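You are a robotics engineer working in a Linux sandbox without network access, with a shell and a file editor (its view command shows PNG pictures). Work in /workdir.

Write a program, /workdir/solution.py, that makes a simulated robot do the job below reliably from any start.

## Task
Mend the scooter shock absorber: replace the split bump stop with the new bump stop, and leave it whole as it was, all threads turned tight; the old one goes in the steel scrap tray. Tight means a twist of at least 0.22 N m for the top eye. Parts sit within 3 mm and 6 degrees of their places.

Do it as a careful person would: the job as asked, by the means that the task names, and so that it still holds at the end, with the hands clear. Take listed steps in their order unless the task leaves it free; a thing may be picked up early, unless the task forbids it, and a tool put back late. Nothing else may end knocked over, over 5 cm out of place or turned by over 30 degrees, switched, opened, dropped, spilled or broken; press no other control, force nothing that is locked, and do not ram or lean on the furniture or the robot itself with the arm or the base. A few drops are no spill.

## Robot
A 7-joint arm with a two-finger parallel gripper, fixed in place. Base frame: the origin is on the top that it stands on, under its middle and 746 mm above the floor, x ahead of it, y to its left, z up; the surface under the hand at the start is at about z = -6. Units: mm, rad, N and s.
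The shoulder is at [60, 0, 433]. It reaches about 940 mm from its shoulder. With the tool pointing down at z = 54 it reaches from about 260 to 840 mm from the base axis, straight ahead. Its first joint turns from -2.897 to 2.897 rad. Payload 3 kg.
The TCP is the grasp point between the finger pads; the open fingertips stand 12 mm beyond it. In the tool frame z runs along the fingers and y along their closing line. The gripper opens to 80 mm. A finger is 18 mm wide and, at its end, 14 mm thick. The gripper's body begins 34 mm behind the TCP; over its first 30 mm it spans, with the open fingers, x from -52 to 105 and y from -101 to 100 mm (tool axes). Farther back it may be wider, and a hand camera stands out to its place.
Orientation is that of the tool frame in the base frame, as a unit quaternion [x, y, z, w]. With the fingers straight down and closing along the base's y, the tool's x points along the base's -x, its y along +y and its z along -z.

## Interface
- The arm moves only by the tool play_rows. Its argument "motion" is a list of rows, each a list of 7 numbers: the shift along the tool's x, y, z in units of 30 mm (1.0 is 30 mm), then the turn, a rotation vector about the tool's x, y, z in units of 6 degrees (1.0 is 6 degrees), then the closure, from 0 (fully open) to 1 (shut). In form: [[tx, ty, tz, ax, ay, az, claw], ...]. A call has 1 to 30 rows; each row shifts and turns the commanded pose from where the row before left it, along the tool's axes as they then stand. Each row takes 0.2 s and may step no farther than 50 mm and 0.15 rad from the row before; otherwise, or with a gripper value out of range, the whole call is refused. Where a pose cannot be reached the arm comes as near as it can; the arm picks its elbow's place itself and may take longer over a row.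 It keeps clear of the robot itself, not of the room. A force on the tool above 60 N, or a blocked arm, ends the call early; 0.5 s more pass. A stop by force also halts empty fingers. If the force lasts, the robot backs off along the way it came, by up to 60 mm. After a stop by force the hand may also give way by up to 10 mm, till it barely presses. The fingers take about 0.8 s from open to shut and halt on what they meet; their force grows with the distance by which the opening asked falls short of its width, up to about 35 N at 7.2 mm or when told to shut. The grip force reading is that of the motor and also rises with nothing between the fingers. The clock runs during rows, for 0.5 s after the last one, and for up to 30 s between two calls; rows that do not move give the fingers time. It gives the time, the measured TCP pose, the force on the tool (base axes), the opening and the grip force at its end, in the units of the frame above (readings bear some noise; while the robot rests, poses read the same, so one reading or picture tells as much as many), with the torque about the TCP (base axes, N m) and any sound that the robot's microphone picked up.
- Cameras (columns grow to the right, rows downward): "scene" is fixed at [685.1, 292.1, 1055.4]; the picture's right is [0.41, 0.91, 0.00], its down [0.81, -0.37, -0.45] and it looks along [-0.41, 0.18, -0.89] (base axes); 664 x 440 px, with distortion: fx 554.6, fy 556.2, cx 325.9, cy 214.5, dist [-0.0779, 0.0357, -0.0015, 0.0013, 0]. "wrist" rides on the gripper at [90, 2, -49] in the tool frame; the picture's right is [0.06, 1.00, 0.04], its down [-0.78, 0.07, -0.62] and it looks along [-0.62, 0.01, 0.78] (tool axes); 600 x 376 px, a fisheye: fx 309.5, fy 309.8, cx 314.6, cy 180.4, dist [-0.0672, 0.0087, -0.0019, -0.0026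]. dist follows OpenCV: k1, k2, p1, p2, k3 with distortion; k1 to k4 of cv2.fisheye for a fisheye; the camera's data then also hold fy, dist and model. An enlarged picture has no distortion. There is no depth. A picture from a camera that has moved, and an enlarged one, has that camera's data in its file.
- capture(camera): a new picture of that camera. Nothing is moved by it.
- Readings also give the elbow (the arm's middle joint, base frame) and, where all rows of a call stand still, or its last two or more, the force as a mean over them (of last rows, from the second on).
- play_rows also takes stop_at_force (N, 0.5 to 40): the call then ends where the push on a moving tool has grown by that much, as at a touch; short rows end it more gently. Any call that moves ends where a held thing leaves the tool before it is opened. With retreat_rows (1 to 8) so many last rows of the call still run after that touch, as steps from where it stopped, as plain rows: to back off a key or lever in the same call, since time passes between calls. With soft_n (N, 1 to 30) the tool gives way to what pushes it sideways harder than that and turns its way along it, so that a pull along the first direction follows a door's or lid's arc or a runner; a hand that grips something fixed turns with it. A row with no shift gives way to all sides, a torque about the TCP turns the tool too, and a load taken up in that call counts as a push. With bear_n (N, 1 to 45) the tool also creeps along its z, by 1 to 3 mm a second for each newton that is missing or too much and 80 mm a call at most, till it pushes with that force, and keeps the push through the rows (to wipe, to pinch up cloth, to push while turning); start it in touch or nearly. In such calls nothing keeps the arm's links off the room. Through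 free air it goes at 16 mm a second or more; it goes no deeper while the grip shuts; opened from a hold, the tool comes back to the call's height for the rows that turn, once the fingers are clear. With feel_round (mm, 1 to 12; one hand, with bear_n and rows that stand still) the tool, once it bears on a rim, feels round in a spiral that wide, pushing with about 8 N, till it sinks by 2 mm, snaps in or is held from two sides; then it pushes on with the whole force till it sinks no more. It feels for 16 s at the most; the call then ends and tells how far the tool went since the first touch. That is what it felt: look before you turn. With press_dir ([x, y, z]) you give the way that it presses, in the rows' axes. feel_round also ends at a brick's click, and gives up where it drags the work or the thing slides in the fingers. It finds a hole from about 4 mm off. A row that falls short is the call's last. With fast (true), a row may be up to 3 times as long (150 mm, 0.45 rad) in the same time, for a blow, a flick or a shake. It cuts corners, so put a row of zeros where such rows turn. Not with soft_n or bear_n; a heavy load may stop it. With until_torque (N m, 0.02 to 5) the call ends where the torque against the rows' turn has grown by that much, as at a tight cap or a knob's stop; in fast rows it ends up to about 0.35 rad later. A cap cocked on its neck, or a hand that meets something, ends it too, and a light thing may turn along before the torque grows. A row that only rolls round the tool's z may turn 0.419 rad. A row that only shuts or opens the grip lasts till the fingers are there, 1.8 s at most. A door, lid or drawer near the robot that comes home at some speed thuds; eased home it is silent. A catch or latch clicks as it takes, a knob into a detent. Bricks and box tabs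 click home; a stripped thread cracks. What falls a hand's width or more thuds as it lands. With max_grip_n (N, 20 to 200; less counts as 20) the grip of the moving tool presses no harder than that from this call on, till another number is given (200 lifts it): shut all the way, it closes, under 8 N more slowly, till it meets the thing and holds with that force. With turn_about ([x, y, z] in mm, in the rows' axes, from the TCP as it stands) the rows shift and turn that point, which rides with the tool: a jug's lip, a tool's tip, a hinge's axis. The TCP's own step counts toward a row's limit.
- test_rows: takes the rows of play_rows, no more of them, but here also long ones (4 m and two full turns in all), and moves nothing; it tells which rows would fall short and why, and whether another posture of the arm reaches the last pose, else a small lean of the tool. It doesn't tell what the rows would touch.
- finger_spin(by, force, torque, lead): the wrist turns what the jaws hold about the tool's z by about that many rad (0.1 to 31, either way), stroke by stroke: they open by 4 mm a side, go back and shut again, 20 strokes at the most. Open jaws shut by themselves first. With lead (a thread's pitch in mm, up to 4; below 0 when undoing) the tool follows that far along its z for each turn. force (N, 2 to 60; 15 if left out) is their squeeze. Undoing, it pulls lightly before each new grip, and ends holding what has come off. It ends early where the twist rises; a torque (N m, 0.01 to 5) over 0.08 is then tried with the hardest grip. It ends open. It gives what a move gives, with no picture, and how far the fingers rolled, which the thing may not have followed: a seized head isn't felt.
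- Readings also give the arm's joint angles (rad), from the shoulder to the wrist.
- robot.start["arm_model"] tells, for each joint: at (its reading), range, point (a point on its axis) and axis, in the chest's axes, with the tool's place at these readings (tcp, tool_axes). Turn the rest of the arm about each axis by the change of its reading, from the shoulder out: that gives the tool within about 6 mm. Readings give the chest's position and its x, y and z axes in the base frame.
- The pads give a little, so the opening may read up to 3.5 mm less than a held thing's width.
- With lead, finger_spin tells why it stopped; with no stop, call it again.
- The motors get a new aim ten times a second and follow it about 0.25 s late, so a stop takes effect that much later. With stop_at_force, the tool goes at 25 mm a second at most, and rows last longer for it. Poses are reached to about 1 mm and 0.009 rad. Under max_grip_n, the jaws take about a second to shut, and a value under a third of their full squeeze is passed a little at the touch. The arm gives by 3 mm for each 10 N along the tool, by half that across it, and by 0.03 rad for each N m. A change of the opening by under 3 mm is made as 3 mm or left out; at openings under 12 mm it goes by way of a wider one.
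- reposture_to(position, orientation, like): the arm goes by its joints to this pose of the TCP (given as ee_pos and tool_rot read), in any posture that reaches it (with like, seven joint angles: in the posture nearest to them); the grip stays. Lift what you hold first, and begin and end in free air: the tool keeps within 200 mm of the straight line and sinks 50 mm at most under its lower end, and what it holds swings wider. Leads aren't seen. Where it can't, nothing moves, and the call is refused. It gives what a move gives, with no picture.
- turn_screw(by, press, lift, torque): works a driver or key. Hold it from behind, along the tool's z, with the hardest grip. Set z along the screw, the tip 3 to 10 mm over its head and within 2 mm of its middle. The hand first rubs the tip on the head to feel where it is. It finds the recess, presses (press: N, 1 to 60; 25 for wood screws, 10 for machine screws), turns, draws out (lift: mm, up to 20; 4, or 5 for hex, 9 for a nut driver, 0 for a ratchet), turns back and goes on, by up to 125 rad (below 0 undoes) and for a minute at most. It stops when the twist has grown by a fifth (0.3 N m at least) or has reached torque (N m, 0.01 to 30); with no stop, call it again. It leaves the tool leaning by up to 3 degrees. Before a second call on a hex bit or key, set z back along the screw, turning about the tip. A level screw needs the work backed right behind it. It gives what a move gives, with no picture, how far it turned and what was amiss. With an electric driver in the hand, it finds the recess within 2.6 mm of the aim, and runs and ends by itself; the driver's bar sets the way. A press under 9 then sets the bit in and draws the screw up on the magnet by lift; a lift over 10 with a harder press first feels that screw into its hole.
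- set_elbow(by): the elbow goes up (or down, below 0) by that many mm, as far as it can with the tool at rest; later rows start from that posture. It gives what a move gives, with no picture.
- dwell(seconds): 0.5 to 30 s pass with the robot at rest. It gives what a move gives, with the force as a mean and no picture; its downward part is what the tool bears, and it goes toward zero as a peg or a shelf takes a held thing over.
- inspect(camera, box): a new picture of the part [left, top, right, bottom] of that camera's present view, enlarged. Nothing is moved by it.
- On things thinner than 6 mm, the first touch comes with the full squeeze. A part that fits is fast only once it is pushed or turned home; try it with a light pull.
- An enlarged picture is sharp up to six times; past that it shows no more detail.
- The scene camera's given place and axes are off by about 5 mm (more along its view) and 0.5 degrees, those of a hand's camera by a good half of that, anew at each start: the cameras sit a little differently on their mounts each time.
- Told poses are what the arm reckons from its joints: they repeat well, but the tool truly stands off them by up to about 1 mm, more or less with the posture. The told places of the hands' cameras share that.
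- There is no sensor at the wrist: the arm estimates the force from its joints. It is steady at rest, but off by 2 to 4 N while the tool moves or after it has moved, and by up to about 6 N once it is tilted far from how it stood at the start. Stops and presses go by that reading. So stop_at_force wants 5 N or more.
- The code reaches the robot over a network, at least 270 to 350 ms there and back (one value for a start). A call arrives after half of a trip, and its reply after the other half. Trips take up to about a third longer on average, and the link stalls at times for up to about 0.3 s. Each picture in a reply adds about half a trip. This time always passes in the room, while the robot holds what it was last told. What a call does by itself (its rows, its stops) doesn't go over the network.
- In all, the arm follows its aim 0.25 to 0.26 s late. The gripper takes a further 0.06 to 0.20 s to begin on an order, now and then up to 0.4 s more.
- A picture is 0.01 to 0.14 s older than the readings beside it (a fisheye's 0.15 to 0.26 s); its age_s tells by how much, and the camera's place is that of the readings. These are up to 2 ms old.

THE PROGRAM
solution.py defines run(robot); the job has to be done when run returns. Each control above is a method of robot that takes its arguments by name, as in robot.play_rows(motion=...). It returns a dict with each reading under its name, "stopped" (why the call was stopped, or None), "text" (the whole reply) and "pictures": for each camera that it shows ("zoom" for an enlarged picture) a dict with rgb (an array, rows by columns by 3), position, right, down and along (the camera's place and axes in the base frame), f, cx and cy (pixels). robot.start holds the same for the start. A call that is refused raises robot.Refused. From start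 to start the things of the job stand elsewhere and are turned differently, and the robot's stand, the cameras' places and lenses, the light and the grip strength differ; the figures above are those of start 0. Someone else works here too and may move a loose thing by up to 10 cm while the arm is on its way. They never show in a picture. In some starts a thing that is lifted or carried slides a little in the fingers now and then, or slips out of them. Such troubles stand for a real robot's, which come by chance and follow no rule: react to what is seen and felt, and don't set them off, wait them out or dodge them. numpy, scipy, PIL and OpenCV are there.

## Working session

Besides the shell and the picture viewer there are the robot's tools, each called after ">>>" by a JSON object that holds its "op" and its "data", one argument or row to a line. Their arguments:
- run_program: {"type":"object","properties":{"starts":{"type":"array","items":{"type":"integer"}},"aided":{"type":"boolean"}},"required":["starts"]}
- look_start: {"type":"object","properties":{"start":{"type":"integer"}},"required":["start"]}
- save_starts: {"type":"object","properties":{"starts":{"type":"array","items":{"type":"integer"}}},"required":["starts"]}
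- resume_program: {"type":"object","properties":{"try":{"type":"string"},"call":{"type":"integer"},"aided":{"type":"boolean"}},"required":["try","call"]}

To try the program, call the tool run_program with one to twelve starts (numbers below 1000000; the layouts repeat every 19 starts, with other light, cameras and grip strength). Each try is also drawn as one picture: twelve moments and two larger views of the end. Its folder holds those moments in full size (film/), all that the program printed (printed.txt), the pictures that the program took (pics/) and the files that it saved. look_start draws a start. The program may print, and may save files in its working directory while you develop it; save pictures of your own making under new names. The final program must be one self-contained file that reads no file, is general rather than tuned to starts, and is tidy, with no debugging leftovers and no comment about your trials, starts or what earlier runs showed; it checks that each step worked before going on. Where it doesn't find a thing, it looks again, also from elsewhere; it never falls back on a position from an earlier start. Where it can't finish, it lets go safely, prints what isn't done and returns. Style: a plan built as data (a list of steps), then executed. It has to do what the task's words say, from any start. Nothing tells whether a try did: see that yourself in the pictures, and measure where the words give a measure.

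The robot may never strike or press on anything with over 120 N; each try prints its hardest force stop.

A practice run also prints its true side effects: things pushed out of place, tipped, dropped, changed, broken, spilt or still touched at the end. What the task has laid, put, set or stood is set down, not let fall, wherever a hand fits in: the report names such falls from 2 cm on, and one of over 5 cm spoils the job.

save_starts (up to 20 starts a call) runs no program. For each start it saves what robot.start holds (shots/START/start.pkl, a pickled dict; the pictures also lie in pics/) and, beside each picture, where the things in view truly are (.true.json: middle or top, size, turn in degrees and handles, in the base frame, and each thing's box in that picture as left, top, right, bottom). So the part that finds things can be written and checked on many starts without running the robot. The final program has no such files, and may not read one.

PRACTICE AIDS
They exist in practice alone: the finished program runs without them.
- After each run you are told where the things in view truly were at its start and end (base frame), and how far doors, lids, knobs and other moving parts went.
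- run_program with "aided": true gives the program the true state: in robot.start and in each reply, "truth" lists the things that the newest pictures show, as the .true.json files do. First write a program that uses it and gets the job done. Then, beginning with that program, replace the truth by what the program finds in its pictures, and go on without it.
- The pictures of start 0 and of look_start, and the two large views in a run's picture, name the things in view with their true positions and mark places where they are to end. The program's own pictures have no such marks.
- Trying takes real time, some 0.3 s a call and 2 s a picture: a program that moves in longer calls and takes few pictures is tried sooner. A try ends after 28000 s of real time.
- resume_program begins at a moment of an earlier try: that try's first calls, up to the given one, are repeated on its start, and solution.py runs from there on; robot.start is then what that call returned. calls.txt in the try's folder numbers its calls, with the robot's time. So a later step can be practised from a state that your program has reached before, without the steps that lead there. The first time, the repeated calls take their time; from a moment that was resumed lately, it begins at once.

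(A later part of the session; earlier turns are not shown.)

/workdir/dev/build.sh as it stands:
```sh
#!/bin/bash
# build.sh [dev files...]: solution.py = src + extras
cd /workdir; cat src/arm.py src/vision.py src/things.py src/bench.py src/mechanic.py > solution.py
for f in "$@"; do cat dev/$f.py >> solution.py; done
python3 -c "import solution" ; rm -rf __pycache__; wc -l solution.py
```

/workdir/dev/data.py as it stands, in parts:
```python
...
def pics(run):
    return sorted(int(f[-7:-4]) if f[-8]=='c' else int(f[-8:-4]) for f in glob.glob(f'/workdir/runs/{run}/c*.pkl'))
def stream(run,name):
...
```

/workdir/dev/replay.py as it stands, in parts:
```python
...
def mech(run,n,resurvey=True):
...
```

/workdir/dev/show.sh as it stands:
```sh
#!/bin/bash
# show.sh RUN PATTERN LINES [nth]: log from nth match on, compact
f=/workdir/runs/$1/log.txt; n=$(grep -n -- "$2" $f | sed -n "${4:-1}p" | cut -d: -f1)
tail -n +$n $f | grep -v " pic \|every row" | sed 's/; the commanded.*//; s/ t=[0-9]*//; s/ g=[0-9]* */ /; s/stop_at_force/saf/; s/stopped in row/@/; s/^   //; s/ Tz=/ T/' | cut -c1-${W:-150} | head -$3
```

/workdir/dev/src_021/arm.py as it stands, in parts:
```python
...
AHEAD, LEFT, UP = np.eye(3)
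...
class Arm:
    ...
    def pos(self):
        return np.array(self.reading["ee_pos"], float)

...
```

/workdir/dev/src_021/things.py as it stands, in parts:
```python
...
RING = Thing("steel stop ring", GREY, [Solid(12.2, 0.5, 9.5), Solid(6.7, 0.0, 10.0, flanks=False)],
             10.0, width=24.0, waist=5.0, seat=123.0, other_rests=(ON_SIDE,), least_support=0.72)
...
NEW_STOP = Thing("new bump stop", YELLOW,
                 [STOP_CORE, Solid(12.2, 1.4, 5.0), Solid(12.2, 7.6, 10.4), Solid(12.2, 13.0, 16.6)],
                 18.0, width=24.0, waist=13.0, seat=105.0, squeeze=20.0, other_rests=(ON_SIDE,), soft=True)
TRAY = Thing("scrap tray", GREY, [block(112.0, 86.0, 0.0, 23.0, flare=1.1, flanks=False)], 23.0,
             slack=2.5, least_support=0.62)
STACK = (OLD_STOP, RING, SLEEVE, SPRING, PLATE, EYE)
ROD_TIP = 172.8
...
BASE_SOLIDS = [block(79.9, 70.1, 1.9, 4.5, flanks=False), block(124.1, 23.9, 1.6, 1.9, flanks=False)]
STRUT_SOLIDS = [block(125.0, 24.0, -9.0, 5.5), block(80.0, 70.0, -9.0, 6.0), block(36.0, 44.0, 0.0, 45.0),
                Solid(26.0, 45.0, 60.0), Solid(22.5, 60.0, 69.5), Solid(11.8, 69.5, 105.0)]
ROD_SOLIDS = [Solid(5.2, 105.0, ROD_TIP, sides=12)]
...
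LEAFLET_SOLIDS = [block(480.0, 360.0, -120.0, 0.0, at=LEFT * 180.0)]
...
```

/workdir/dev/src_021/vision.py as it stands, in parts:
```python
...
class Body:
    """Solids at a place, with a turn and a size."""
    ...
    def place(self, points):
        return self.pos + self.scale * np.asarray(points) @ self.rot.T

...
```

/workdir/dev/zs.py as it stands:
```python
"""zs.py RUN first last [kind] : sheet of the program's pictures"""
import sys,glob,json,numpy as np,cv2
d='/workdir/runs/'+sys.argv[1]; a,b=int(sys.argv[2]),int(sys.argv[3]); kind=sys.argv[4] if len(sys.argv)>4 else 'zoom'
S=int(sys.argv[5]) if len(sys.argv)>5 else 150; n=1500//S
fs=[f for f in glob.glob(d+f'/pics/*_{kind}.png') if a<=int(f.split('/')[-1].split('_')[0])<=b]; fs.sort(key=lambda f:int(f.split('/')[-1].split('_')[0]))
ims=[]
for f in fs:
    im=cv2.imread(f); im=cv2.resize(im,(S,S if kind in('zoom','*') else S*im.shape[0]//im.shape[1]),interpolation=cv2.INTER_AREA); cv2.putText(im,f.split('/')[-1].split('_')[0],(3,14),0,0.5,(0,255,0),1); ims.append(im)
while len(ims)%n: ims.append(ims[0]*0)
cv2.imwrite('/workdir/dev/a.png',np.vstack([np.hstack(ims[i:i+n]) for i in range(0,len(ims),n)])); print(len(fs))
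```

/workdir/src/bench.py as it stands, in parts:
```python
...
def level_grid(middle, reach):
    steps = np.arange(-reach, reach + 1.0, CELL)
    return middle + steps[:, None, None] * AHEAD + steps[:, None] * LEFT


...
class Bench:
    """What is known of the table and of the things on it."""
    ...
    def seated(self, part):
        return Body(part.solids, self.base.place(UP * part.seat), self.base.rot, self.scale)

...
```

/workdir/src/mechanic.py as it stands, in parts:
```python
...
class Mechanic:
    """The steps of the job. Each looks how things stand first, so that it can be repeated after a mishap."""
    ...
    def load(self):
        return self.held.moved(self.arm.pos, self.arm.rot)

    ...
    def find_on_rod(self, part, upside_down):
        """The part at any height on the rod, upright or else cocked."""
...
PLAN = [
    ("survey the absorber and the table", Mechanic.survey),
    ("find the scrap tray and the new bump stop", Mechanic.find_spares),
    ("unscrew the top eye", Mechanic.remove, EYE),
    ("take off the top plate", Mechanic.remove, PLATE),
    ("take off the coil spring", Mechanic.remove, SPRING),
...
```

View /workdir/dev/b.png

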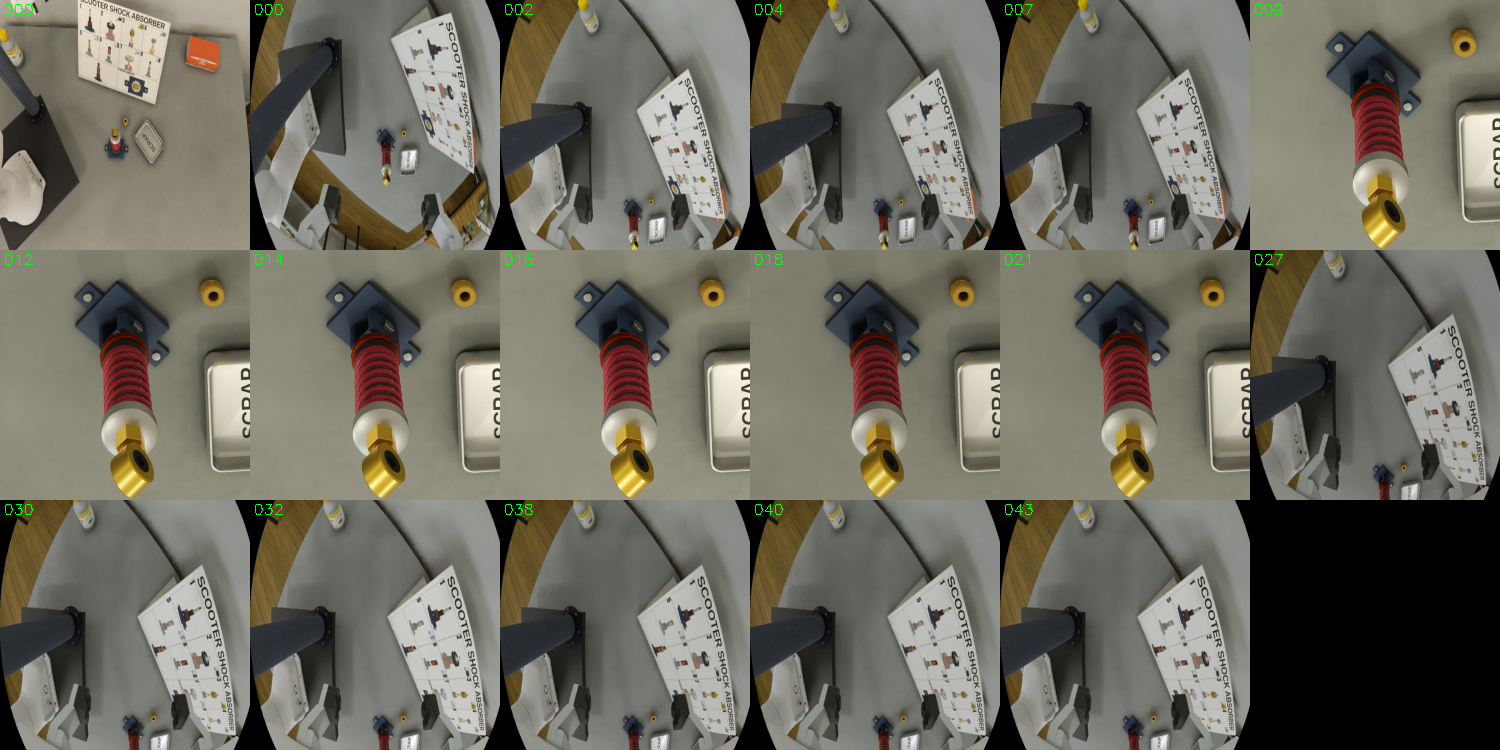

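```bash
cd /workdir && W=260 dev/show.sh 024_start7078 "STEP" 24; python3 - <<'E'
import pickle,numpy as np
s=pickle.load(open('runs/024_start7078/start.pk','rb'))
for k in ('ee_pos','tool_rot','joint angles','chest position','chest axes'): print(k,s[k])
print(s['arm_model']['range'])
E
```

```text
# STEP survey the absorber and the table call 0 free_run 0.0
1 [21] p=[-158.7,378.1,476.0] y=-180.0 tl=25.0 F=[0.1,2.8,1.0] T0.01 w=80.0 out of reach,approached as far as the arm can: row 4 (row 4: the arm would meet the robot's body; short by 0.0 mm and 0.07 rad)
3 [18] p=[-158.8,378.1,476.0] y=-180.0 tl=24.8 F=[0.1,2.8,1.0] T0.02 w=80.0 out of reach,approached as far as the arm can: row 1 (row 1: the arm would meet the robot's body; short by 0.0 mm and 0.07 rad)
5 [15] p=[-158.8,378.1,476.0] y=-180.0 tl=24.8 F=[0.0,2.7,0.8] T0.02 w=80.0 out of reach,approached as far as the arm can: row 1 (row 1: the arm would meet the robot's body; short by 0.0 mm and 0.07 rad)
7 [12] p=[-158.8,378.1,476.0] y=-180.0 tl=24.8 F=[0.0,2.8,0.7] T0.0 w=80.0 out of reach,approached as far as the arm can: row 1 (row 1: the arm would meet the robot's body; short by 34.0 mm and 0.052 rad)
9 [13] p=[-158.8,378.1,476.0] y=-180.0 tl=24.8 F=[0.2,2.9,0.8] T0.02 w=80.0 out of reach,approached as far as the arm can: row 1 (row 1: the arm would meet the robot's body; short by 35.0 mm and 0.035 rad)
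11 [13] p=[-158.8,378.1,476.0] y=-180.0 tl=24.8 F=[-0.1,2.7,0.7] T0.01 w=80.0 out of reach,approached as far as the arm can: row 1 (row 1: the arm would meet the robot's body; short by 35.0 mm and 0.14 rad)
13 [24] p=[-158.8,378.1,476.0] y=-180.0 tl=24.8 F=[0.1,2.8,0.7] T0.02 w=80.0 out of reach,approached as far as the arm can: row 1 (row 1: the arm would meet the robot's body; short by 17.0 mm and 0.14 rad)
15 [30] p=[-158.8,378.1,476.0] y=-180.0 tl=24.8 F=[0.0,2.8,0.9] T0.02 w=80.0 out of reach,approached as far as the arm can: row 1 (row 1: the arm would meet the robot's body; short by 12.0 mm and 0.14 rad)
17 [24] p=[-158.8,378.1,476.0] y=-180.0 tl=24.8 F=[0.0,2.8,0.8] T0.01 w=80.0 out of reach,approached as far as the arm can: row 1 (row 1: the arm would meet the robot's body; short by 15.0 mm and 0.14 rad)
# STEPFAIL survey the absorber and the table the absorber could not be measured
# > recover
19 [1] p=[-158.8,378.1,476.0] y=-180.0 tl=24.8 F=[-0.1,2.9,0.9] T0.01 w=80.0 
20 [6] p=[-159.0,378.3,400.2] y=-180.0 tl=24.8 F=[1.3,2.8,1.5] T0.21 w=80.0 
# STEP survey the absorber and the table call 20 free_run 0.0
21 [18] p=[-158.6,378.4,400.1] y=180.0 tl=26.7 F=[1.5,2.3,1.3] T0.06 w=80.0 out of reach,approached as far as the arm can: row 4 (row 4: the arm would meet the robot's body; short by 27.0 mm and 0.105 rad)
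23 [18] p=[-158.5,378.3,400.0] y=179.9 tl=27.1 F=[1.1,2.4,0.4] T0.06 w=80.0 out of reach,approached as far as the arm can: row 4 (row 4: the arm would meet the robot's body; short by 34.0 mm and 0.105 rad)
25 [15] p=[-158.5,378.3,400.0] y=179.9 tl=27.1 F=[1.1,2.5,0.6] T0.06 w=80.0 out of reach,approached as far as the arm can: row 4 (row 4: the arm would meet the robot's body; short by 32.0 mm and 0.017 rad)
# STEPFAIL survey the absorber and the table the shock absorber was not found
# > recover
27 [1] p=[-158.5,378.3,400.0] y=179.9 tl=27.1 F=[1.0,2.3,0.6] T0.06 w=80.0 
28 [1] p=[-158.5,378.3,400.0] y=179.9 tl=27.1 F=[1.2,2.4,0.6] T0.04 w=80.0 
# STEP survey the absorber and the table call 28 free_run 0.0
29 [18] p=[-158.5,378.3,400.0] y=179.9 tl=27.1 F=[1.1,2.3,0.6] T0.03 w=80.0 out of reach,approached as far as the arm can: row 4 (row 4: the arm would meet the robot's body; short by 27.0 mm and 0.105 rad)
ee_pos [-159.0, 378.2, 476.0]
tool_rot [0.0, 1.0, 0.0, 0.0]
joint angles [0.887, -0.757, 0.984, 2.299, 0.623, 1.372, 1.574]
chest position [0.0, 0.0, 432.9]
chest axes [[1.0, -0.0001, 0.0], [0.0001, 1.0, 0.0], [0.0, 0.0, 1.0]]
[[-2.86234, 2.86234], [-1.72788, 1.72788], [-2.86234, 2.86234], [0.10472, 3.03687], [-2.86234, 2.86234], [-0.57596, 3.12414], [-3.64774, 2.07694]]
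```

```bash
cd /workdir && python3 - <<'E'
import pickle,numpy as np,glob,json
R=[]
for f in glob.glob('shots/*/start.pkl')+['runs/024_start7078/start.pk']:
    s=pickle.load(open(f,'rb')); p=np.array(s['ee_pos'])-[60,0,0]
    n=int(f.split('/')[1].split('start')[-1])
    R.append((round(np.degrees(np.arctan2(p[1],p[0]))),round(np.hypot(*p[:2])),round(p[2]),n,n%19,s['tool_rot'],np.round(s['joint angles'],1).tolist(),np.round(s['elbow']).tolist(),np.round(s['pictures']['scene']['position']).tolist()))
R.sort()
print(len(R),[r[0] for r in R])
for r in R[:2]+R[-12:]: print(*r)
E
python3 - <<'E'
import cv2,numpy as np
a=cv2.imread('/workdir/runs/023_start7078/pics/000_scene.png');b=cv2.imread('/workdir/runs/023_start7078/pics/000_wrist.png')
import glob
c=cv2.imread(sorted(glob.glob('/workdir/runs/023_start7078/film/*'))[-1])
cv2.imwrite('/workdir/dev/b.png',np.hstack([cv2.resize(x,(int(x.shape[1]*320/x.shape[0]),320),interpolation=cv2.INTER_AREA) for x in (a,b,c)]))
E
```

```text
40 [-9, -8, 1, 2, 12, 20, 22, 26, 27, 30, 36, 42, 46, 50, 51, 52, 54, 55, 55, 58, 58, 63, 66, 68, 68, 73, 77, 87, 93, 94, 97, 97, 99, 101, 105, 106, 108, 114, 118, 120]
-9 396 475 16 16 [-0.001, 1.0, 0.0, 0.0] [-0.2, -0.5, -0.0, 2.5, -0.0, 1.2, -0.2] [-18.0, 11.0, 750.0] [1002.0, -387.0, 730.0]
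-8 426 406 24 5 [-0.001, 1.0, 0.0, 0.0] [-0.1, -0.3, -0.0, 2.5, -0.0, 1.0, -0.1] [33.0, 1.0, 758.0] [670.0, 134.0, 1071.0]
93 429 397 20 1 [0.001, 1.0, 0.0, 0.0] [1.1, -0.4, 0.5, 2.5, 0.2, 1.0, 1.5] [0.0, -22.0, 753.0] [1264.0, 600.0, 1024.0]
94 543 387 10 10 [0.0, 1.0, 0.001, 0.001] [1.6, 0.0, 0.0, 2.1, -0.0, 1.0, 1.6] [53.0, 92.0, 746.0] [867.0, 427.0, 683.0]
97 424 401 26 7 [0.0, 1.0, 0.0, -0.001] [1.0, -0.4, 0.6, 2.5, 0.3, 1.0, 1.5] [-19.0, -32.0, 748.0] [526.0, 233.0, 1030.0]
97 455 417 21 2 [-0.001, 1.0, 0.001, 0.001] [0.9, -0.4, 0.7, 2.4, 0.3, 1.0, 1.5] [-14.0, -9.0, 751.0] [427.0, 179.0, 974.0]
99 525 378 11 11 [0.0, 1.0, 0.0, 0.0] [1.7, -0.0, 0.0, 2.2, 0.0, 0.9, 1.7] [47.0, 80.0, 750.0] [552.0, 209.0, 1034.0]
101 465 458 9 9 [-0.001, 1.0, -0.001, 0.0] [1.0, -0.3, 0.7, 2.3, 0.2, 1.1, 1.6] [-5.0, -13.0, 753.0] [546.0, 404.0, 1022.0]
105 414 377 28 9 [0.0, 1.0, 0.0, 0.0] [1.2, -0.4, 0.6, 2.6, 0.3, 0.9, 1.6] [-10.0, -43.0, 749.0] [380.0, 252.0, 1047.0]
106 387 450 13 13 [0.0, 1.0, 0.0, 0.0] [1.4, -0.6, 0.4, 2.5, 0.2, 1.1, 1.7] [14.0, -96.0, 742.0] [617.0, 309.0, 1036.0]
108 501 387 14 14 [0.0, 1.0, 0.002, 0.001] [0.8, -0.2, 1.1, 2.3, 0.2, 0.9, 1.7] [-6.0, 37.0, 751.0] [949.0, 689.0, 654.0]
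114 506 406 33 14 [0.001, 1.0, 0.0, 0.0] [1.4, -0.1, 0.6, 2.2, 0.1, 1.0, 1.9] [20.0, 40.0, 755.0] [416.0, 240.0, 1042.0]
118 435 495 34 15 [-0.002, 1.0, 0.0, 0.0] [0.8, -0.9, 1.0, 2.3, 0.7, 1.5, 1.5] [-142.0, -94.0, 672.0] [332.0, -296.0, 846.0]
120 437 476 7078 10 [0.0, 1.0, 0.0, 0.0] [0.9, -0.8, 1.0, 2.3, 0.6, 1.4, 1.6] [-109.0, -99.0, 694.0] [376.0, 292.0, 1039.0]
```

View /workdir/dev/b.png

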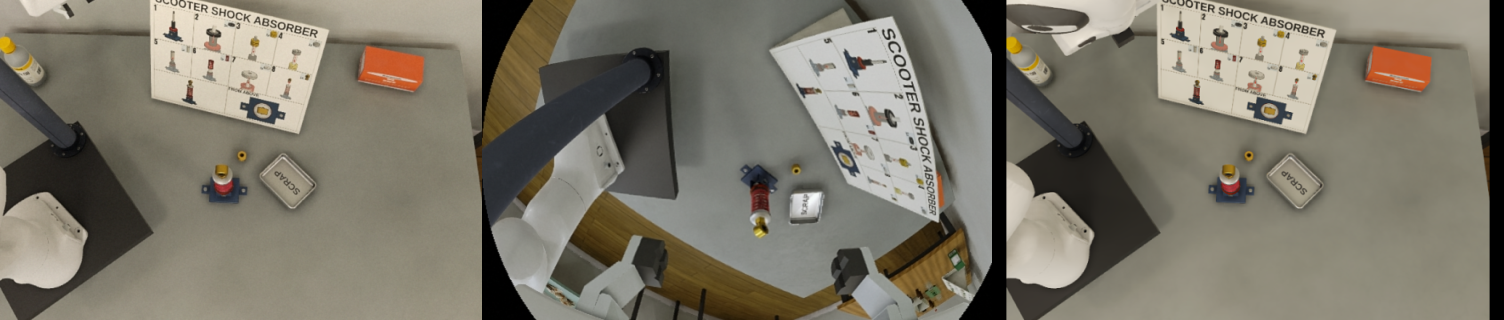

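```bash
cd /workdir && cat dev/cock.py | head -60; echo ----; head -30 dev/replay.py; echo ----; python3 - <<'E'
import glob
C=[l.split() for l in open('runs/023_start11082/calls.txt') if l[0].isdigit()]
P=sorted(int(f.split('/')[-1].split('_')[0]) for f in glob.glob('runs/023_start11082/pics/*.png'))[2:]
I=[c for c in C if c[3] in('inspect','capture')]
print(len(P),len(I),[(p,c[0]) for p,c in zip(P,I) if 280<p<450])
E
sed -n 296,325p runs/023_start11082/calls.txt | tr '\n' ';'; python3 dev/zs.py 023_start11082 555 680 zoom 125
```

```text
# ---- dev: let go of parts over the rod
_C = dict(rng=None, left=4)
def _dice(m, p):
    if _C['rng'] is None: _C['rng'] = np.random.default_rng(int(abs(sum(m.robot.start['ee_pos'])) * 10) + 1)
    if _C['left'] and _C['rng'].random() < p:
        _C['left'] -= 1; return True
def _release(m, what):
    _L[0].note('DROP', what, m.part.name, 'bottom over tip', round(m.load().bottom - m.bench.tip[2]))
    m.arm.jaws(m.arm.width + 14); raise Slipped('(dev cock)')
_lift = Mechanic.lift
def _c_lift(m):
    body = m.load()
    if m.bench.on_rod(body) and _dice(m, 0.3):
        m.bench.things.pop(m.part, None)
        m.arm.shift(UP * _C['rng'].uniform(20, m.bench.tip[2] - body.bottom + 20), speed=5.0)
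        _release(m, 'lifting')
    _lift(m)
Mechanic.lift = _c_lift
_fih = Mechanic.find_in_hand
def _c_fih(m):
    if m.bench.on_rod(m.load()) and _dice(m, 0.3): _release(m, 'fitting')
    _fih(m)
Mechanic.find_in_hand = _c_fih
----
from data import *
g=lib(*ALL); globals().update({k:v for k,v in g.items() if k[0]!='_' and k!='run'})
np.set_printoptions(precision=1,suppress=True,linewidth=200)
THINGS={t.name:t for t in (*STACK,NEW_STOP,TRAY)}; TN={'scrap tray':'steel scrap tray'}
class Rb: pass
_c={}
def mech(run,n,resurvey=True):
    rb=Rb(); rb.start=pickle.load(open(f'/workdir/runs/{run}/start.pk','rb')); m=Mechanic(rb)
    fs=sorted(glob.glob(f'/workdir/runs/{run}/state*.pk'),key=lambda f:int(re.findall(r'\d+',f)[-1])); fs=[f for f in fs if int(re.findall(r'\d+',f)[-1])<=n] or fs[:1]
    st=pickle.load(open(fs[-1],'rb'))
    if resurvey and run not in _c:
        rs=[rec(run,k) for k in pics(run)[3:9]]
        base,eye,mount=measure_absorber([r['pic'] for r in rs],Body(BASE_SOLIDS,*st['base']))
        z=[float(re.search(r'p=\[.*?,.*?,(.*?)\]',l)[1]) for l in open(f'/workdir/runs/{run}/log.txt') if 'touch' in l and 'p=' in l][0]
        e=UP*(z-FINGERTIP-eye.place(UP*EYE.height)[2]); mount[:3]+=e@View(rs[0]['pic']).axes; _c[run]=(base.moved(e),mount)
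    base,m.mount=_c[run] if resurvey else (Body(BASE_SOLIDS,*st['base']),st['mount'])
    B=m.bench=Bench.__new__(Bench); B.base,B.level,B.scale=base,base.pos[2],base.scale; B.tip=base.place(UP*ROD_TIP)
    B.strut=Body(STRUT_SOLIDS,base.pos,base.rot,base.scale); B.rod=Body(ROD_SOLIDS,base.pos,base.rot,base.scale)
    B.things={THINGS[k]:Body(THINGS[k].solids,*v) for k,v in st['things'].items()}; B.cells=level_grid(base.pos,560.); sh=B.cells.shape[:2]
    B.free,B.table=(np.unpackbits(st[k])[:sh[0]*sh[1]].reshape(sh)>0 for k in('free','table')); B.leaflet=Body(LEAFLET_SOLIDS,*st['leaflet'])
    r=rec(run,n); m.arm.reading=dict(ee_pos=r['pos'],tool_rot=r['quat'],width=r['width']); m.arm.aim_pos,m.arm.aim_rot=m.arm.pos,m.arm.rot; m.enlarge=lambda *a:r['pic']
    return m,r
def ask(run,a):
    m,r=mech(run,a['n']); th=THINGS[a['thing']]; exp=None
    if a['tag']=='TABLE': b=m.find_on_table(th,a['extra'])
    elif a['tag']=='ROD': b=m.find_on_rod(th,bool(a['extra']))
    else:
        m.part,m.held=th,Body(th.solids,*a['extra'],m.bench.scale); exp=m.held.moved(m.arm.pos,m.arm.rot)
        h0=m.held; m.find_in_hand(); b=None if m.held is h0 else m.held.moved(m.arm.pos,m.arm.rot)
    t=r['T'].get(TN.get(th.name,th.name)); o=dict(run=run,n=a['n'],tag=a['tag'],thing=th.name,b=b,t=t,m=m,r=r,exp=exp,err=None,dt=None)
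----
179 179 [(283, '241'), (287, '245'), (291, '248'), (292, '249'), (293, '250'), (294, '251'), (295, '252'), (296, '253'), (297, '254'), (298, '255'), (299, '256'), (300, '257'), (302, '259'), (303, '260'), (304, '261'), (306, '263'), (307, '264'), (308, '265'), (309, '266'), (310, '267'), (312, '269'), (313, '270'), (318, '274'), (332, '287'), (350, '304'), (369, '321'), (391, '342'), (398, '348'), (404, '354'), (418, '367'), (436, '384'), (446, '394')]
296 588.5 s play_rows;297 589.8 s play_rows;298 595.3 s play_rows;299 596.7 s play_rows;300 602.8 s play_rows;301 604.1 s play_rows;302 609.1 s play_rows;303 611.8 s play_rows;304 612.1 s inspect;305 614.5 s play_rows;306 616.0 s play_rows;307 617.3 s play_rows;308 618.7 s play_rows;309 623.4 s play_rows;310 624.7 s play_rows;311 630.7 s play_rows;312 632.1 s play_rows;313 639.0 s play_rows;314 640.4 s play_rows;315 645.4 s play_rows;316 646.8 s play_rows;317 652.8 s play_rows;318 654.1 s play_rows;319 659.5 s play_rows;320 662.2 s play_rows;321 662.6 s inspect;322 665.0 s play_rows;323 666.5 s play_rows;324 667.7 s play_rows;325 669.2 s play_rows;13
```

View /workdir/dev/a.png

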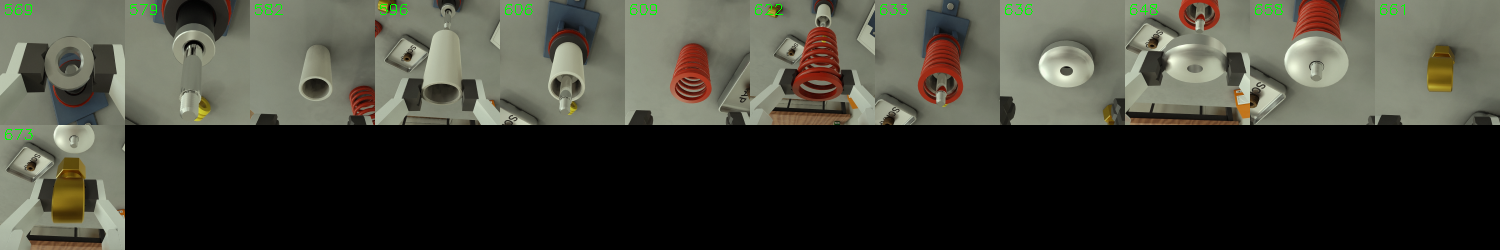

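```bash
cd /workdir && cat > dev/mkresume.py <<'E'
"""mkresume.py STATE_RUN TITLE LAST_TITLE LOST_NAME -> dev/resume.py (state inlined)"""
import sys,glob,pickle,base64,zlib
run,title,last,lost=sys.argv[1:5]
st=[s for s in (pickle.load(open(f,'rb')) for f in sorted(glob.glob(f'/workdir/runs/{run}/state*.pk'))) if s['title']==title][0]
s0=pickle.load(open(f'/workdir/runs/{run}/start.pk','rb')); s0['pictures'].pop('scene'); s0['pictures']['wrist']['rgb']*=0
c=sorted(glob.glob(f'/workdir/runs/{run}/c*.pkl')); st['posture']=pickle.load(open(c[5],'rb'))['q']
st['things'].pop(lost,None)
blob=base64.b64encode(zlib.compress(pickle.dumps((s0,st))))
open('/workdir/dev/resume.py','w').write(f'''

import base64 as _b64, zlib as _z
_s0, _st = _pickle.loads(_z.decompress(_b64.b64decode({blob!r})))
_init = Mechanic.__init__
def _rinit(m, robot):
    now = robot.start; robot.start = _s0; _init(m, robot)
    m.arm.reading = now; m.arm.aim_pos, m.arm.aim_rot, m.arm.opening = m.arm.pos, m.arm.rot, min(now['width'], 80)
    m.mount, m.free_run, m.loosened, m.posture = _st['mount'], _st['free_run'], True, list(_st['posture'])
    base = Body(BASE_SOLIDS, *_st['base']); TH = {{t.name: t for t in (*STACK, NEW_STOP, TRAY)}}
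    B = m.bench = Bench.__new__(Bench); B.base, B.level, B.scale = base, base.pos[2], base.scale; B.tip = base.place(UP * ROD_TIP)
    B.strut = Body(STRUT_SOLIDS, base.pos, base.rot, base.scale); B.rod = Body(ROD_SOLIDS, base.pos, base.rot, base.scale)
    B.things = {{TH[k]: Body(TH[k].solids, *v) for k, v in _st['things'].items()}}; B.cells = level_grid(base.pos, 560.); sh = B.cells.shape[:2]
    B.free, B.table = (np.unpackbits(_st[k])[:sh[0] * sh[1]].reshape(sh) > 0 for k in ('free', 'table')); B.leaflet = Body(LEAFLET_SOLIDS, *_st['leaflet'])
Mechanic.__init__ = _rinit
_T = [p[0] for p in PLAN]; PLAN = PLAN[_T.index({title!r}):_T.index({last!r}) + 1]
''')
E
python3 dev/mkresume.py 024_start11082 "fit the stop ring" "fit the stop ring" "steel stop ring" && echo "ATTEMPTS = 1" > dev/once.py && dev/build.sh logger hooks resume once; sed -n 272,275p runs/023_start11082/calls.txt
```

```text
1520 solution.py
272 528.9 s play_rows
273 529.9 s play_rows
274 530.3 s inspect
275 531.0 s test_rows
```

>>> {"op": "resume_program", "data": {
  "try": "023_start11082",
  "call": 273,
  "aided": true
}}

```text
start 11082: the program ran to its end; ended at 832 s after 142 calls; force stops 0; side effects: none; picture: runs/025_start11082/film.png
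truly, at the start (base frame, mm): spring seat middle [303.0, 276.0, 55.0], turned 39.0 degrees; new bump stop middle [434.0, 443.0, -1.0], turned -39.0 degrees; coil spring middle [303.0, 276.0, 97.0], turned 39.0 degrees; top plate middle [303.0, 276.0, 140.0], turned 39.0 degrees; top eye middle [303.0, 276.0, 169.0], turned 39.0 degrees; scrap top [532.0, 336.0, -6.0], turned 9.0 degrees
truly, at the end (base frame, mm): spring seat middle [303.0, 276.0, 55.0], turned 39.0 degrees; new bump stop middle [421.0, 34.0, 2.0], turned -92.0 degrees; steel stop ring middle [387.0, 34.0, -5.0], turned -165.0 degrees; dust sleeve middle [477.0, 121.0, 24.0], turned 5.0 degrees; coil spring middle [526.0, 213.0, 28.0], turned 20.0 degrees; top plate middle [380.0, 121.0, -4.0], turned 10.0 degrees; top eye middle [429.0, 200.0, 13.0], turned 30.0 degrees; split bump stop middle [536.0, 344.0, 3.0], turned 28.0 degrees; scrap top [532.0, 337.0, -6.0], turned 9.0 degrees
fit the stop ring: the steel stop ring does not go onto the rod
Not done: fit the stop ring
```

```bash
cd /workdir && grep "#" runs/025_start11082/log.txt | grep -v "TABLE \(scrap\|top\|coil\|dust\|split\)" | cut -c1-150 | uniq | tail -32; W=170 dev/show.sh 025_start11082 "# HAND" 19 | sed 's/press_dir=[^ ]*//'
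```

```text
   # TABLE steel stop ring NONE unseen
   # TABLE steel stop ring NONE true [381,-141,2] yaw -55 tilt 90
   # TABLE steel stop ring err [0.6,1.4,-1.0] yaw 34.1 tilt 90.0 (0.86, 1.0) true [381,-141,2] yaw -55 tilt 90
   # > take steel stop ring
   # CHOSE [381.6,-139.6,6.0] twist 1.01 lean 0.8 open 44 room 60 
   # TABLE steel stop ring NONE true [381,-141,2] yaw -55 tilt 90
   # > take_stock steel stop ring
   # TABLE steel stop ring NONE true [381,-141,2] yaw -55 tilt 90
   # TABLE steel stop ring err [-103.5,435.6,-0.7] yaw 130.2 tilt 90.0 (0.73, 0.83) true [381,-141,2] yaw -55 tilt 90
   # TABLE steel stop ring NONE true [381,-141,2] yaw -55 tilt 90
   # TABLE steel stop ring err [0.6,1.6,-0.6] yaw 35.7 tilt 90.0 (0.76, 0.99) true [381,-141,2] yaw -55 tilt 90
   # TABLE steel stop ring NONE unseen
   # TABLE steel stop ring NONE true [381,-141,2] yaw -55 tilt 90
   # TABLE steel stop ring err [0.4,1.7,-1.1] yaw 34.1 tilt 90.0 (0.91, 1.0) true [381,-141,2] yaw -55 tilt 90
   # CHOSE [381.4,-139.3,5.7] twist 1.0 lean -0.4 open 44 room 46 
   # TABLE steel stop ring err [-0.8,0.2,-0.4] yaw 34.9 tilt 90.0 (0.91, 1.0) true [381,-141,2] yaw -55 tilt 90
   # CHOSE [380.2,-140.8,5.7] twist 1.02 lean -0.4 open 44 room 46 
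   # > lift
   # > put_on_rod
   # CHOSE [305.9,279.6,114.5] twist 0.0 lean 1.17 open 39 room 47 
   # HAND[-0.2,0.6,-0.4]-0.6 steel stop ring err [-1.0,0.7,0.2] yaw 49.2 tilt 0.5 (0.98, 0.97) true [303,276,188] yaw 31 tilt 180
   # HAND[-1.6,-0.2,0.8]0.1 steel stop ring err [-0.5,0.2,-1.3] yaw 49.2 tilt 0.4 (0.98, 0.93) true [304,276,187] yaw 31 tilt 179
   # HAND[1.6,0.1,-0.7]-0.2 steel stop ring err [-0.2,0.1,-0.3] yaw 48.8 tilt 0.2 (0.98, 0.94) true [303,276,190] yaw 31 tilt 180
   # FAILED in put_on_rod the steel stop ring does not go onto the rod
   # STEPFAIL fit the stop ring the steel stop ring does not go onto the rod
   # > recover
   # > lift
   # > park
   # CHOSE [408.7,32.4,9.5] twist -0.09 lean 0.0 open 43 room 21 ASKEW
   # HAND[-0.0,-0.2,-0.9]2.0 steel stop ring err [-1.0,0.6,1.0] yaw 1.7 tilt 68.5 (0.99, 1.0) true [408,32,30] yaw -39 tilt 113
   # > let_go
   # TABLE steel stop ring err [-0.1,-0.2,-0.6] yaw 0.7 tilt 0.0 (0.97, 1.0) true [387,34,-5] yaw -165 tilt 0
# HAND[-0.2,0.6,-0.4]-0.6 steel stop ring err [-1.0,0.7,0.2] yaw 49.2 tilt 0.5 (0.98, 0.97) true [303,276,188] yaw 31 tilt 180
78 [6] p=[305.0,278.7,185.9] y=-131.2 tl=66.4 F=[0.4,-0.5,-1.2] T-0.22 w=23.1 
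79 [3] saf=10 p=[305.3,278.5,178.8] y=-131.2 tl=66.4 F=[1.1,-1.1,-0.6] T-0.27 w=23.1 
80 [2] saf=10 p=[305.2,278.5,174.0] y=-131.1 tl=66.4 F=[1.3,-1.7,0.0] T-0.3 w=23.1 
81 [2] saf=10 p=[306.1,278.9,169.6] y=-131.3 tl=66.3 F=[0.1,-1.0,-0.3] T-0.11 w=23.1 
82 [20] saf=8 p=[305.7,279.1,124.7] y=-131.1 tl=66.3 F=[-0.2,-2.0,0.9] T-0.27 w=23.1 @ 18: touch
83 [5] saf=8 p=[305.7,279.2,124.6] y=-131.2 tl=66.5 F=[0.0,-2.9,2.1] T-0.33 w=23.1 @ 2: touch
84 [3] bear_n=8 feel_round=3  p=[305.6,278.6,124.6] y=-131.3 tl=66.3 F=[-1.0,-1.4,2.0] T-0.28 w=2
85 [5] saf=8 p=[305.5,278.9,124.0] y=-131.3 tl=66.2 F=[-0.6,-1.4,-0.4] T-0.06 w=23.1 @ 2: touch
86 [3] bear_n=8 feel_round=3  p=[304.8,278.5,123.1] y=-132.0 tl=66.0 F=[0.4,1.7,1.2] T0.08 w=23.1
87 [4] saf=8 p=[304.8,278.6,123.1] y=-132.0 tl=65.9 F=[0.6,0.9,-0.6] T0.01 w=23.1 @ 3: touch
88 [3] bear_n=8 feel_round=3  p=[305.7,278.7,123.2] y=-131.4 tl=66.1 F=[-0.3,1.1,0.2] T0.0 w=23.1
89 [4] saf=8 p=[305.7,278.7,123.2] y=-131.4 tl=66.2 F=[-1.1,0.5,0.1] T0.03 w=23.1 @ 2: touch
90 [3] bear_n=8 feel_round=3  p=[304.7,279.1,123.1] y=-132.3 tl=65.9 F=[1.2,-0.4,-0.1] T-0.11 w=23
91 [4] saf=8 p=[304.7,279.1,123.0] y=-132.2 tl=66.0 F=[1.3,-1.3,-0.5] T-0.09 w=23.1 @ 3: touch
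92 [3] bear_n=8 feel_round=3  p=[305.7,278.6,123.0] y=-131.8 tl=66.3 F=[-1.2,-0.1,0.3] T-0.02 w=23
93 [9] p=[306.2,278.8,187.4] y=-131.2 tl=66.2 F=[0.3,-1.4,-1.6] T-0.23 w=23.1 
# HAND[-1.6,-0.2,0.8]0.1 steel stop ring err [-0.5,0.2,-1.3] yaw 49.2 tilt 0.4 (0.98, 0.93) true [304,276,187] yaw 31 tilt 179
95 [6] p=[306.3,278.8,187.4] y=-131.2 tl=66.2 F=[0.3,-1.4,-1.7] T-0.23 w=23.1 
```

```bash
cd /workdir && python3 - <<'E'
import glob,re,numpy as np
from collections import defaultdict,Counter
D=defaultdict(list);O=Counter()
for f in sorted(glob.glob('runs/01[5-9]_*/log.txt')+glob.glob('runs/02[01]_*/log.txt')):
    step=ctx=''
    for l in open(f):
        if '# STEP ' in l: step=l.split('STEP ')[1].split(' call')[0]; ctx=''
        if '# > ' in l: ctx=l.split()[2]
        m=re.search(r'# ROD\[.*?,.*?,(.*?)\] (.*?) err',l)
        if m: D[m[2]].append(float(m[1]))
        if 'out of reach,approached' in l: O[(f.split('/')[1],step,ctx,re.search(r'\(row \d+: (.{25})',l)[1])]+=1
for k,v in D.items(): print(k,len(v),np.sort(v)[:3],np.median(v))
for k,v in O.items(): print(k,v)
E
cd dev && python3 - <<'E'
from replay import *
import json
m,r=mech('024_start11082',pics('024_start11082')[-20],False)
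j=json.load(open('../runs/023_start11082/pics/579_zoom.json')); j['rgb']=cv2.imread('../runs/023_start11082/pics/579_zoom.png')[...,::-1]; j['position']=np.array(j['position'])
m.enlarge=lambda *a:j; m.fingers=lambda:m.bench.rod
b=m.find_on_rod(RING,False); print('ring',b.pos-m.bench.seated(RING).pos,b.axis); print('stop',m.find_on_rod(NEW_STOP,False))
E
python3 -c "
print([n for n in range(200,420) if n%19 in (9,10,15,2)][:40])"
```

```text
top eye 522 [-1.1 -1.  -0.9] 0.5
top plate 105 [-1.  -0.8 -0.7] 0.2
coil spring 110 [-1.2 -0.8 -0.7] 0.1
dust sleeve 104 [-4.1 -0.9 -0.8] 0.2
steel stop ring 106 [-2.3 -2.2 -1.9] -0.5
split bump stop 61 [-1.6 -1.4 -1.3] -0.6
new bump stop 64 [-1.6 -1.4 -1. ] -0.1
('015_start4', 'fit the new bump stop', 'park', 'the arm is stretched; sho') 1
('016_start19', 'screw the top eye on tight', 'park', 'joint 1 at its end (1 is ') 1
('016_start21', 'fit the coil spring', 'put_on_rod', 'joint 5,6 at its end (1 i') 1
('016_start21', 'fit the coil spring', 'lift', 'joint 5,6 at its end (1 i') 2
('016_start31', 'survey the absorber and the table', '', 'the arm would meet the ro') 7
('016_start33', 'fit the new bump stop', 'take_stock', 'the arm is stretched; sho') 1
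ring [ -0.8  -0.8 -17.2] [-0. -0.  1.]
stop None
[200, 205, 211, 218, 219, 224, 230, 237, 238, 243, 249, 256, 257, 262, 268, 275, 276, 281, 287, 294, 295, 300, 306, 313, 314, 319, 325, 332, 333, 338, 344, 351, 352, 357, 363, 370, 371, 376, 382, 389]
```

```bash
cd /workdir && W=250 dev/show.sh 016_start31 "STEP" 9; python3 - <<'E'
import pickle,glob
s=pickle.load(open('runs/016_start31/start.pk','rb')); print(s['ee_pos'],s['joint angles'])
for f in sorted(glob.glob('runs/016_start31/c*.pkl'))[:6]: print(f[-8:],pickle.load(open(f,'rb'))['q'])
E
diff <(sed -n '/def lookouts/,/yield/p' runs/016_start31/solution.py) <(sed -n '/def lookouts/,/yield/p' src/mechanic.py)
```

```text
# STEP survey the absorber and the table call 0 free_run 0.0
1 [15] p=[387.2,467.9,399.8] y=-125.1 tl=28.7 F=[1.4,-1.1,-1.3] T-0.04 w=79.9 
3 [9] p=[349.1,238.6,400.2] y=-125.1 tl=28.7 F=[1.1,-2.3,0.3] T-0.05 w=79.9 
5 [13] p=[301.5,344.9,399.9] y=149.3 tl=28.7 F=[2.1,-2.2,1.1] T-0.05 w=79.9 
7 [6] p=[295.3,354.2,349.5] y=150.5 tl=0.1 F=[0.7,-0.7,1.2] T-0.09 w=79.9 
9 [5] p=[295.1,353.9,258.1] y=150.5 tl=0.1 F=[1.4,-2.7,1.0] T-0.13 w=79.9 
11 [13] p=[294.7,353.8,257.7] y=-123.8 tl=0.3 F=[3.3,-0.3,2.2] T-0.01 w=79.9 
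13 [14] p=[294.7,353.7,257.4] y=-34.7 tl=0.1 F=[3.9,0.1,1.3] T-0.1 w=79.9 
15 [14] p=[295.0,354.0,257.6] y=53.9 tl=0.2 F=[0.6,-0.1,1.0] T0.01 w=79.9 
[384.3, 296.4, 369.7] [0.702, -0.244, 0.037, 2.512, 0.012, 0.876, 0.73]
c002.pkl [0.852, 0.429, 0.133, 1.518, -0.04, 1.7, 0.031]
c004.pkl [0.689, -0.178, 0.052, 2.313, -0.094, 1.499, -0.19]
c006.pkl [0.703, -0.267, 0.068, 2.457, 0.55, 1.159, 1.026]
c008.pkl [0.668, -0.265, 0.318, 2.578, 0.115, 0.82, 1.412]
c010.pkl [0.637, -0.045, 0.351, 2.646, 0.035, 0.539, 1.473]
c012.pkl [0.675, -0.045, 0.312, 2.648, 0.037, 0.534, -0.023]
```

>>> {"op": "save_starts", "data": {
  "starts": [200,205,211,218,219,224,230,237,238,243,249,256,257,262,268,275,276,281,287,294]
}}

```text
shots/200: start.pkl, pics/000_scene.true.json, pics/000_wrist.true.json
shots/205: start.pkl, pics/000_scene.true.json, pics/000_wrist.true.json
shots/211: start.pkl, pics/000_scene.true.json, pics/000_wrist.true.json
shots/218: start.pkl, pics/000_scene.true.json, pics/000_wrist.true.json
shots/219: start.pkl, pics/000_scene.true.json, pics/000_wrist.true.json
shots/224: start.pkl, pics/000_scene.true.json, pics/000_wrist.true.json
shots/230: start.pkl, pics/000_scene.true.json, pics/000_wrist.true.json
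shots/237: start.pkl, pics/000_scene.true.json, pics/000_wrist.true.json
shots/238: start.pkl, pics/000_scene.true.json, pics/000_wrist.true.json
shots/243: start.pkl, pics/000_scene.true.json, pics/000_wrist.true.json
shots/249: start.pkl, pics/000_scene.true.json, pics/000_wrist.true.json
shots/256: start.pkl, pics/000_scene.true.json, pics/000_wrist.true.json
shots/257: start.pkl, pics/000_scene.true.json, pics/000_wrist.true.json
shots/262: start.pkl, pics/000_scene.true.json, pics/000_wrist.true.json
shots/268: start.pkl, pics/000_scene.true.json, pics/000_wrist.true.json
shots/275: start.pkl, pics/000_scene.true.json, pics/000_wrist.true.json
shots/276: start.pkl, pics/000_scene.true.json, pics/000_wrist.true.json
shots/281: start.pkl, pics/000_scene.true.json, pics/000_wrist.true.json
shots/287: start.pkl, pics/000_scene.true.json, pics/000_wrist.true.json
shots/294: start.pkl, pics/000_scene.true.json, pics/000_wrist.true.json
```

>>> {"op": "save_starts", "data": {
  "starts": [295,300,306,313,314,319,325,332,333,338,344,351,352,357,363,370,371,376,382,389]
}}

```text
shots/295: start.pkl, pics/000_scene.true.json, pics/000_wrist.true.json
shots/300: start.pkl, pics/000_scene.true.json, pics/000_wrist.true.json
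shots/306: start.pkl, pics/000_scene.true.json, pics/000_wrist.true.json
shots/313: start.pkl, pics/000_scene.true.json, pics/000_wrist.true.json
shots/314: start.pkl, pics/000_scene.true.json, pics/000_wrist.true.json
shots/319: start.pkl, pics/000_scene.true.json, pics/000_wrist.true.json
shots/325: start.pkl, pics/000_scene.true.json, pics/000_wrist.true.json
shots/332: start.pkl, pics/000_scene.true.json, pics/000_wrist.true.json
shots/333: start.pkl, pics/000_scene.true.json, pics/000_wrist.true.json
shots/338: start.pkl, pics/000_scene.true.json, pics/000_wrist.true.json
shots/344: start.pkl, pics/000_scene.true.json, pics/000_wrist.true.json
shots/351: start.pkl, pics/000_scene.true.json, pics/000_wrist.true.json
shots/352: start.pkl, pics/000_scene.true.json, pics/000_wrist.true.json
shots/357: start.pkl, pics/000_scene.true.json, pics/000_wrist.true.json
shots/363: start.pkl, pics/000_scene.true.json, pics/000_wrist.true.json
shots/370: start.pkl, pics/000_scene.true.json, pics/000_wrist.true.json
shots/371: start.pkl, pics/000_scene.true.json, pics/000_wrist.true.json
shots/376: start.pkl, pics/000_scene.true.json, pics/000_wrist.true.json
shots/382: start.pkl, pics/000_scene.true.json, pics/000_wrist.true.json
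shots/389: start.pkl, pics/000_scene.true.json, pics/000_wrist.true.json
```

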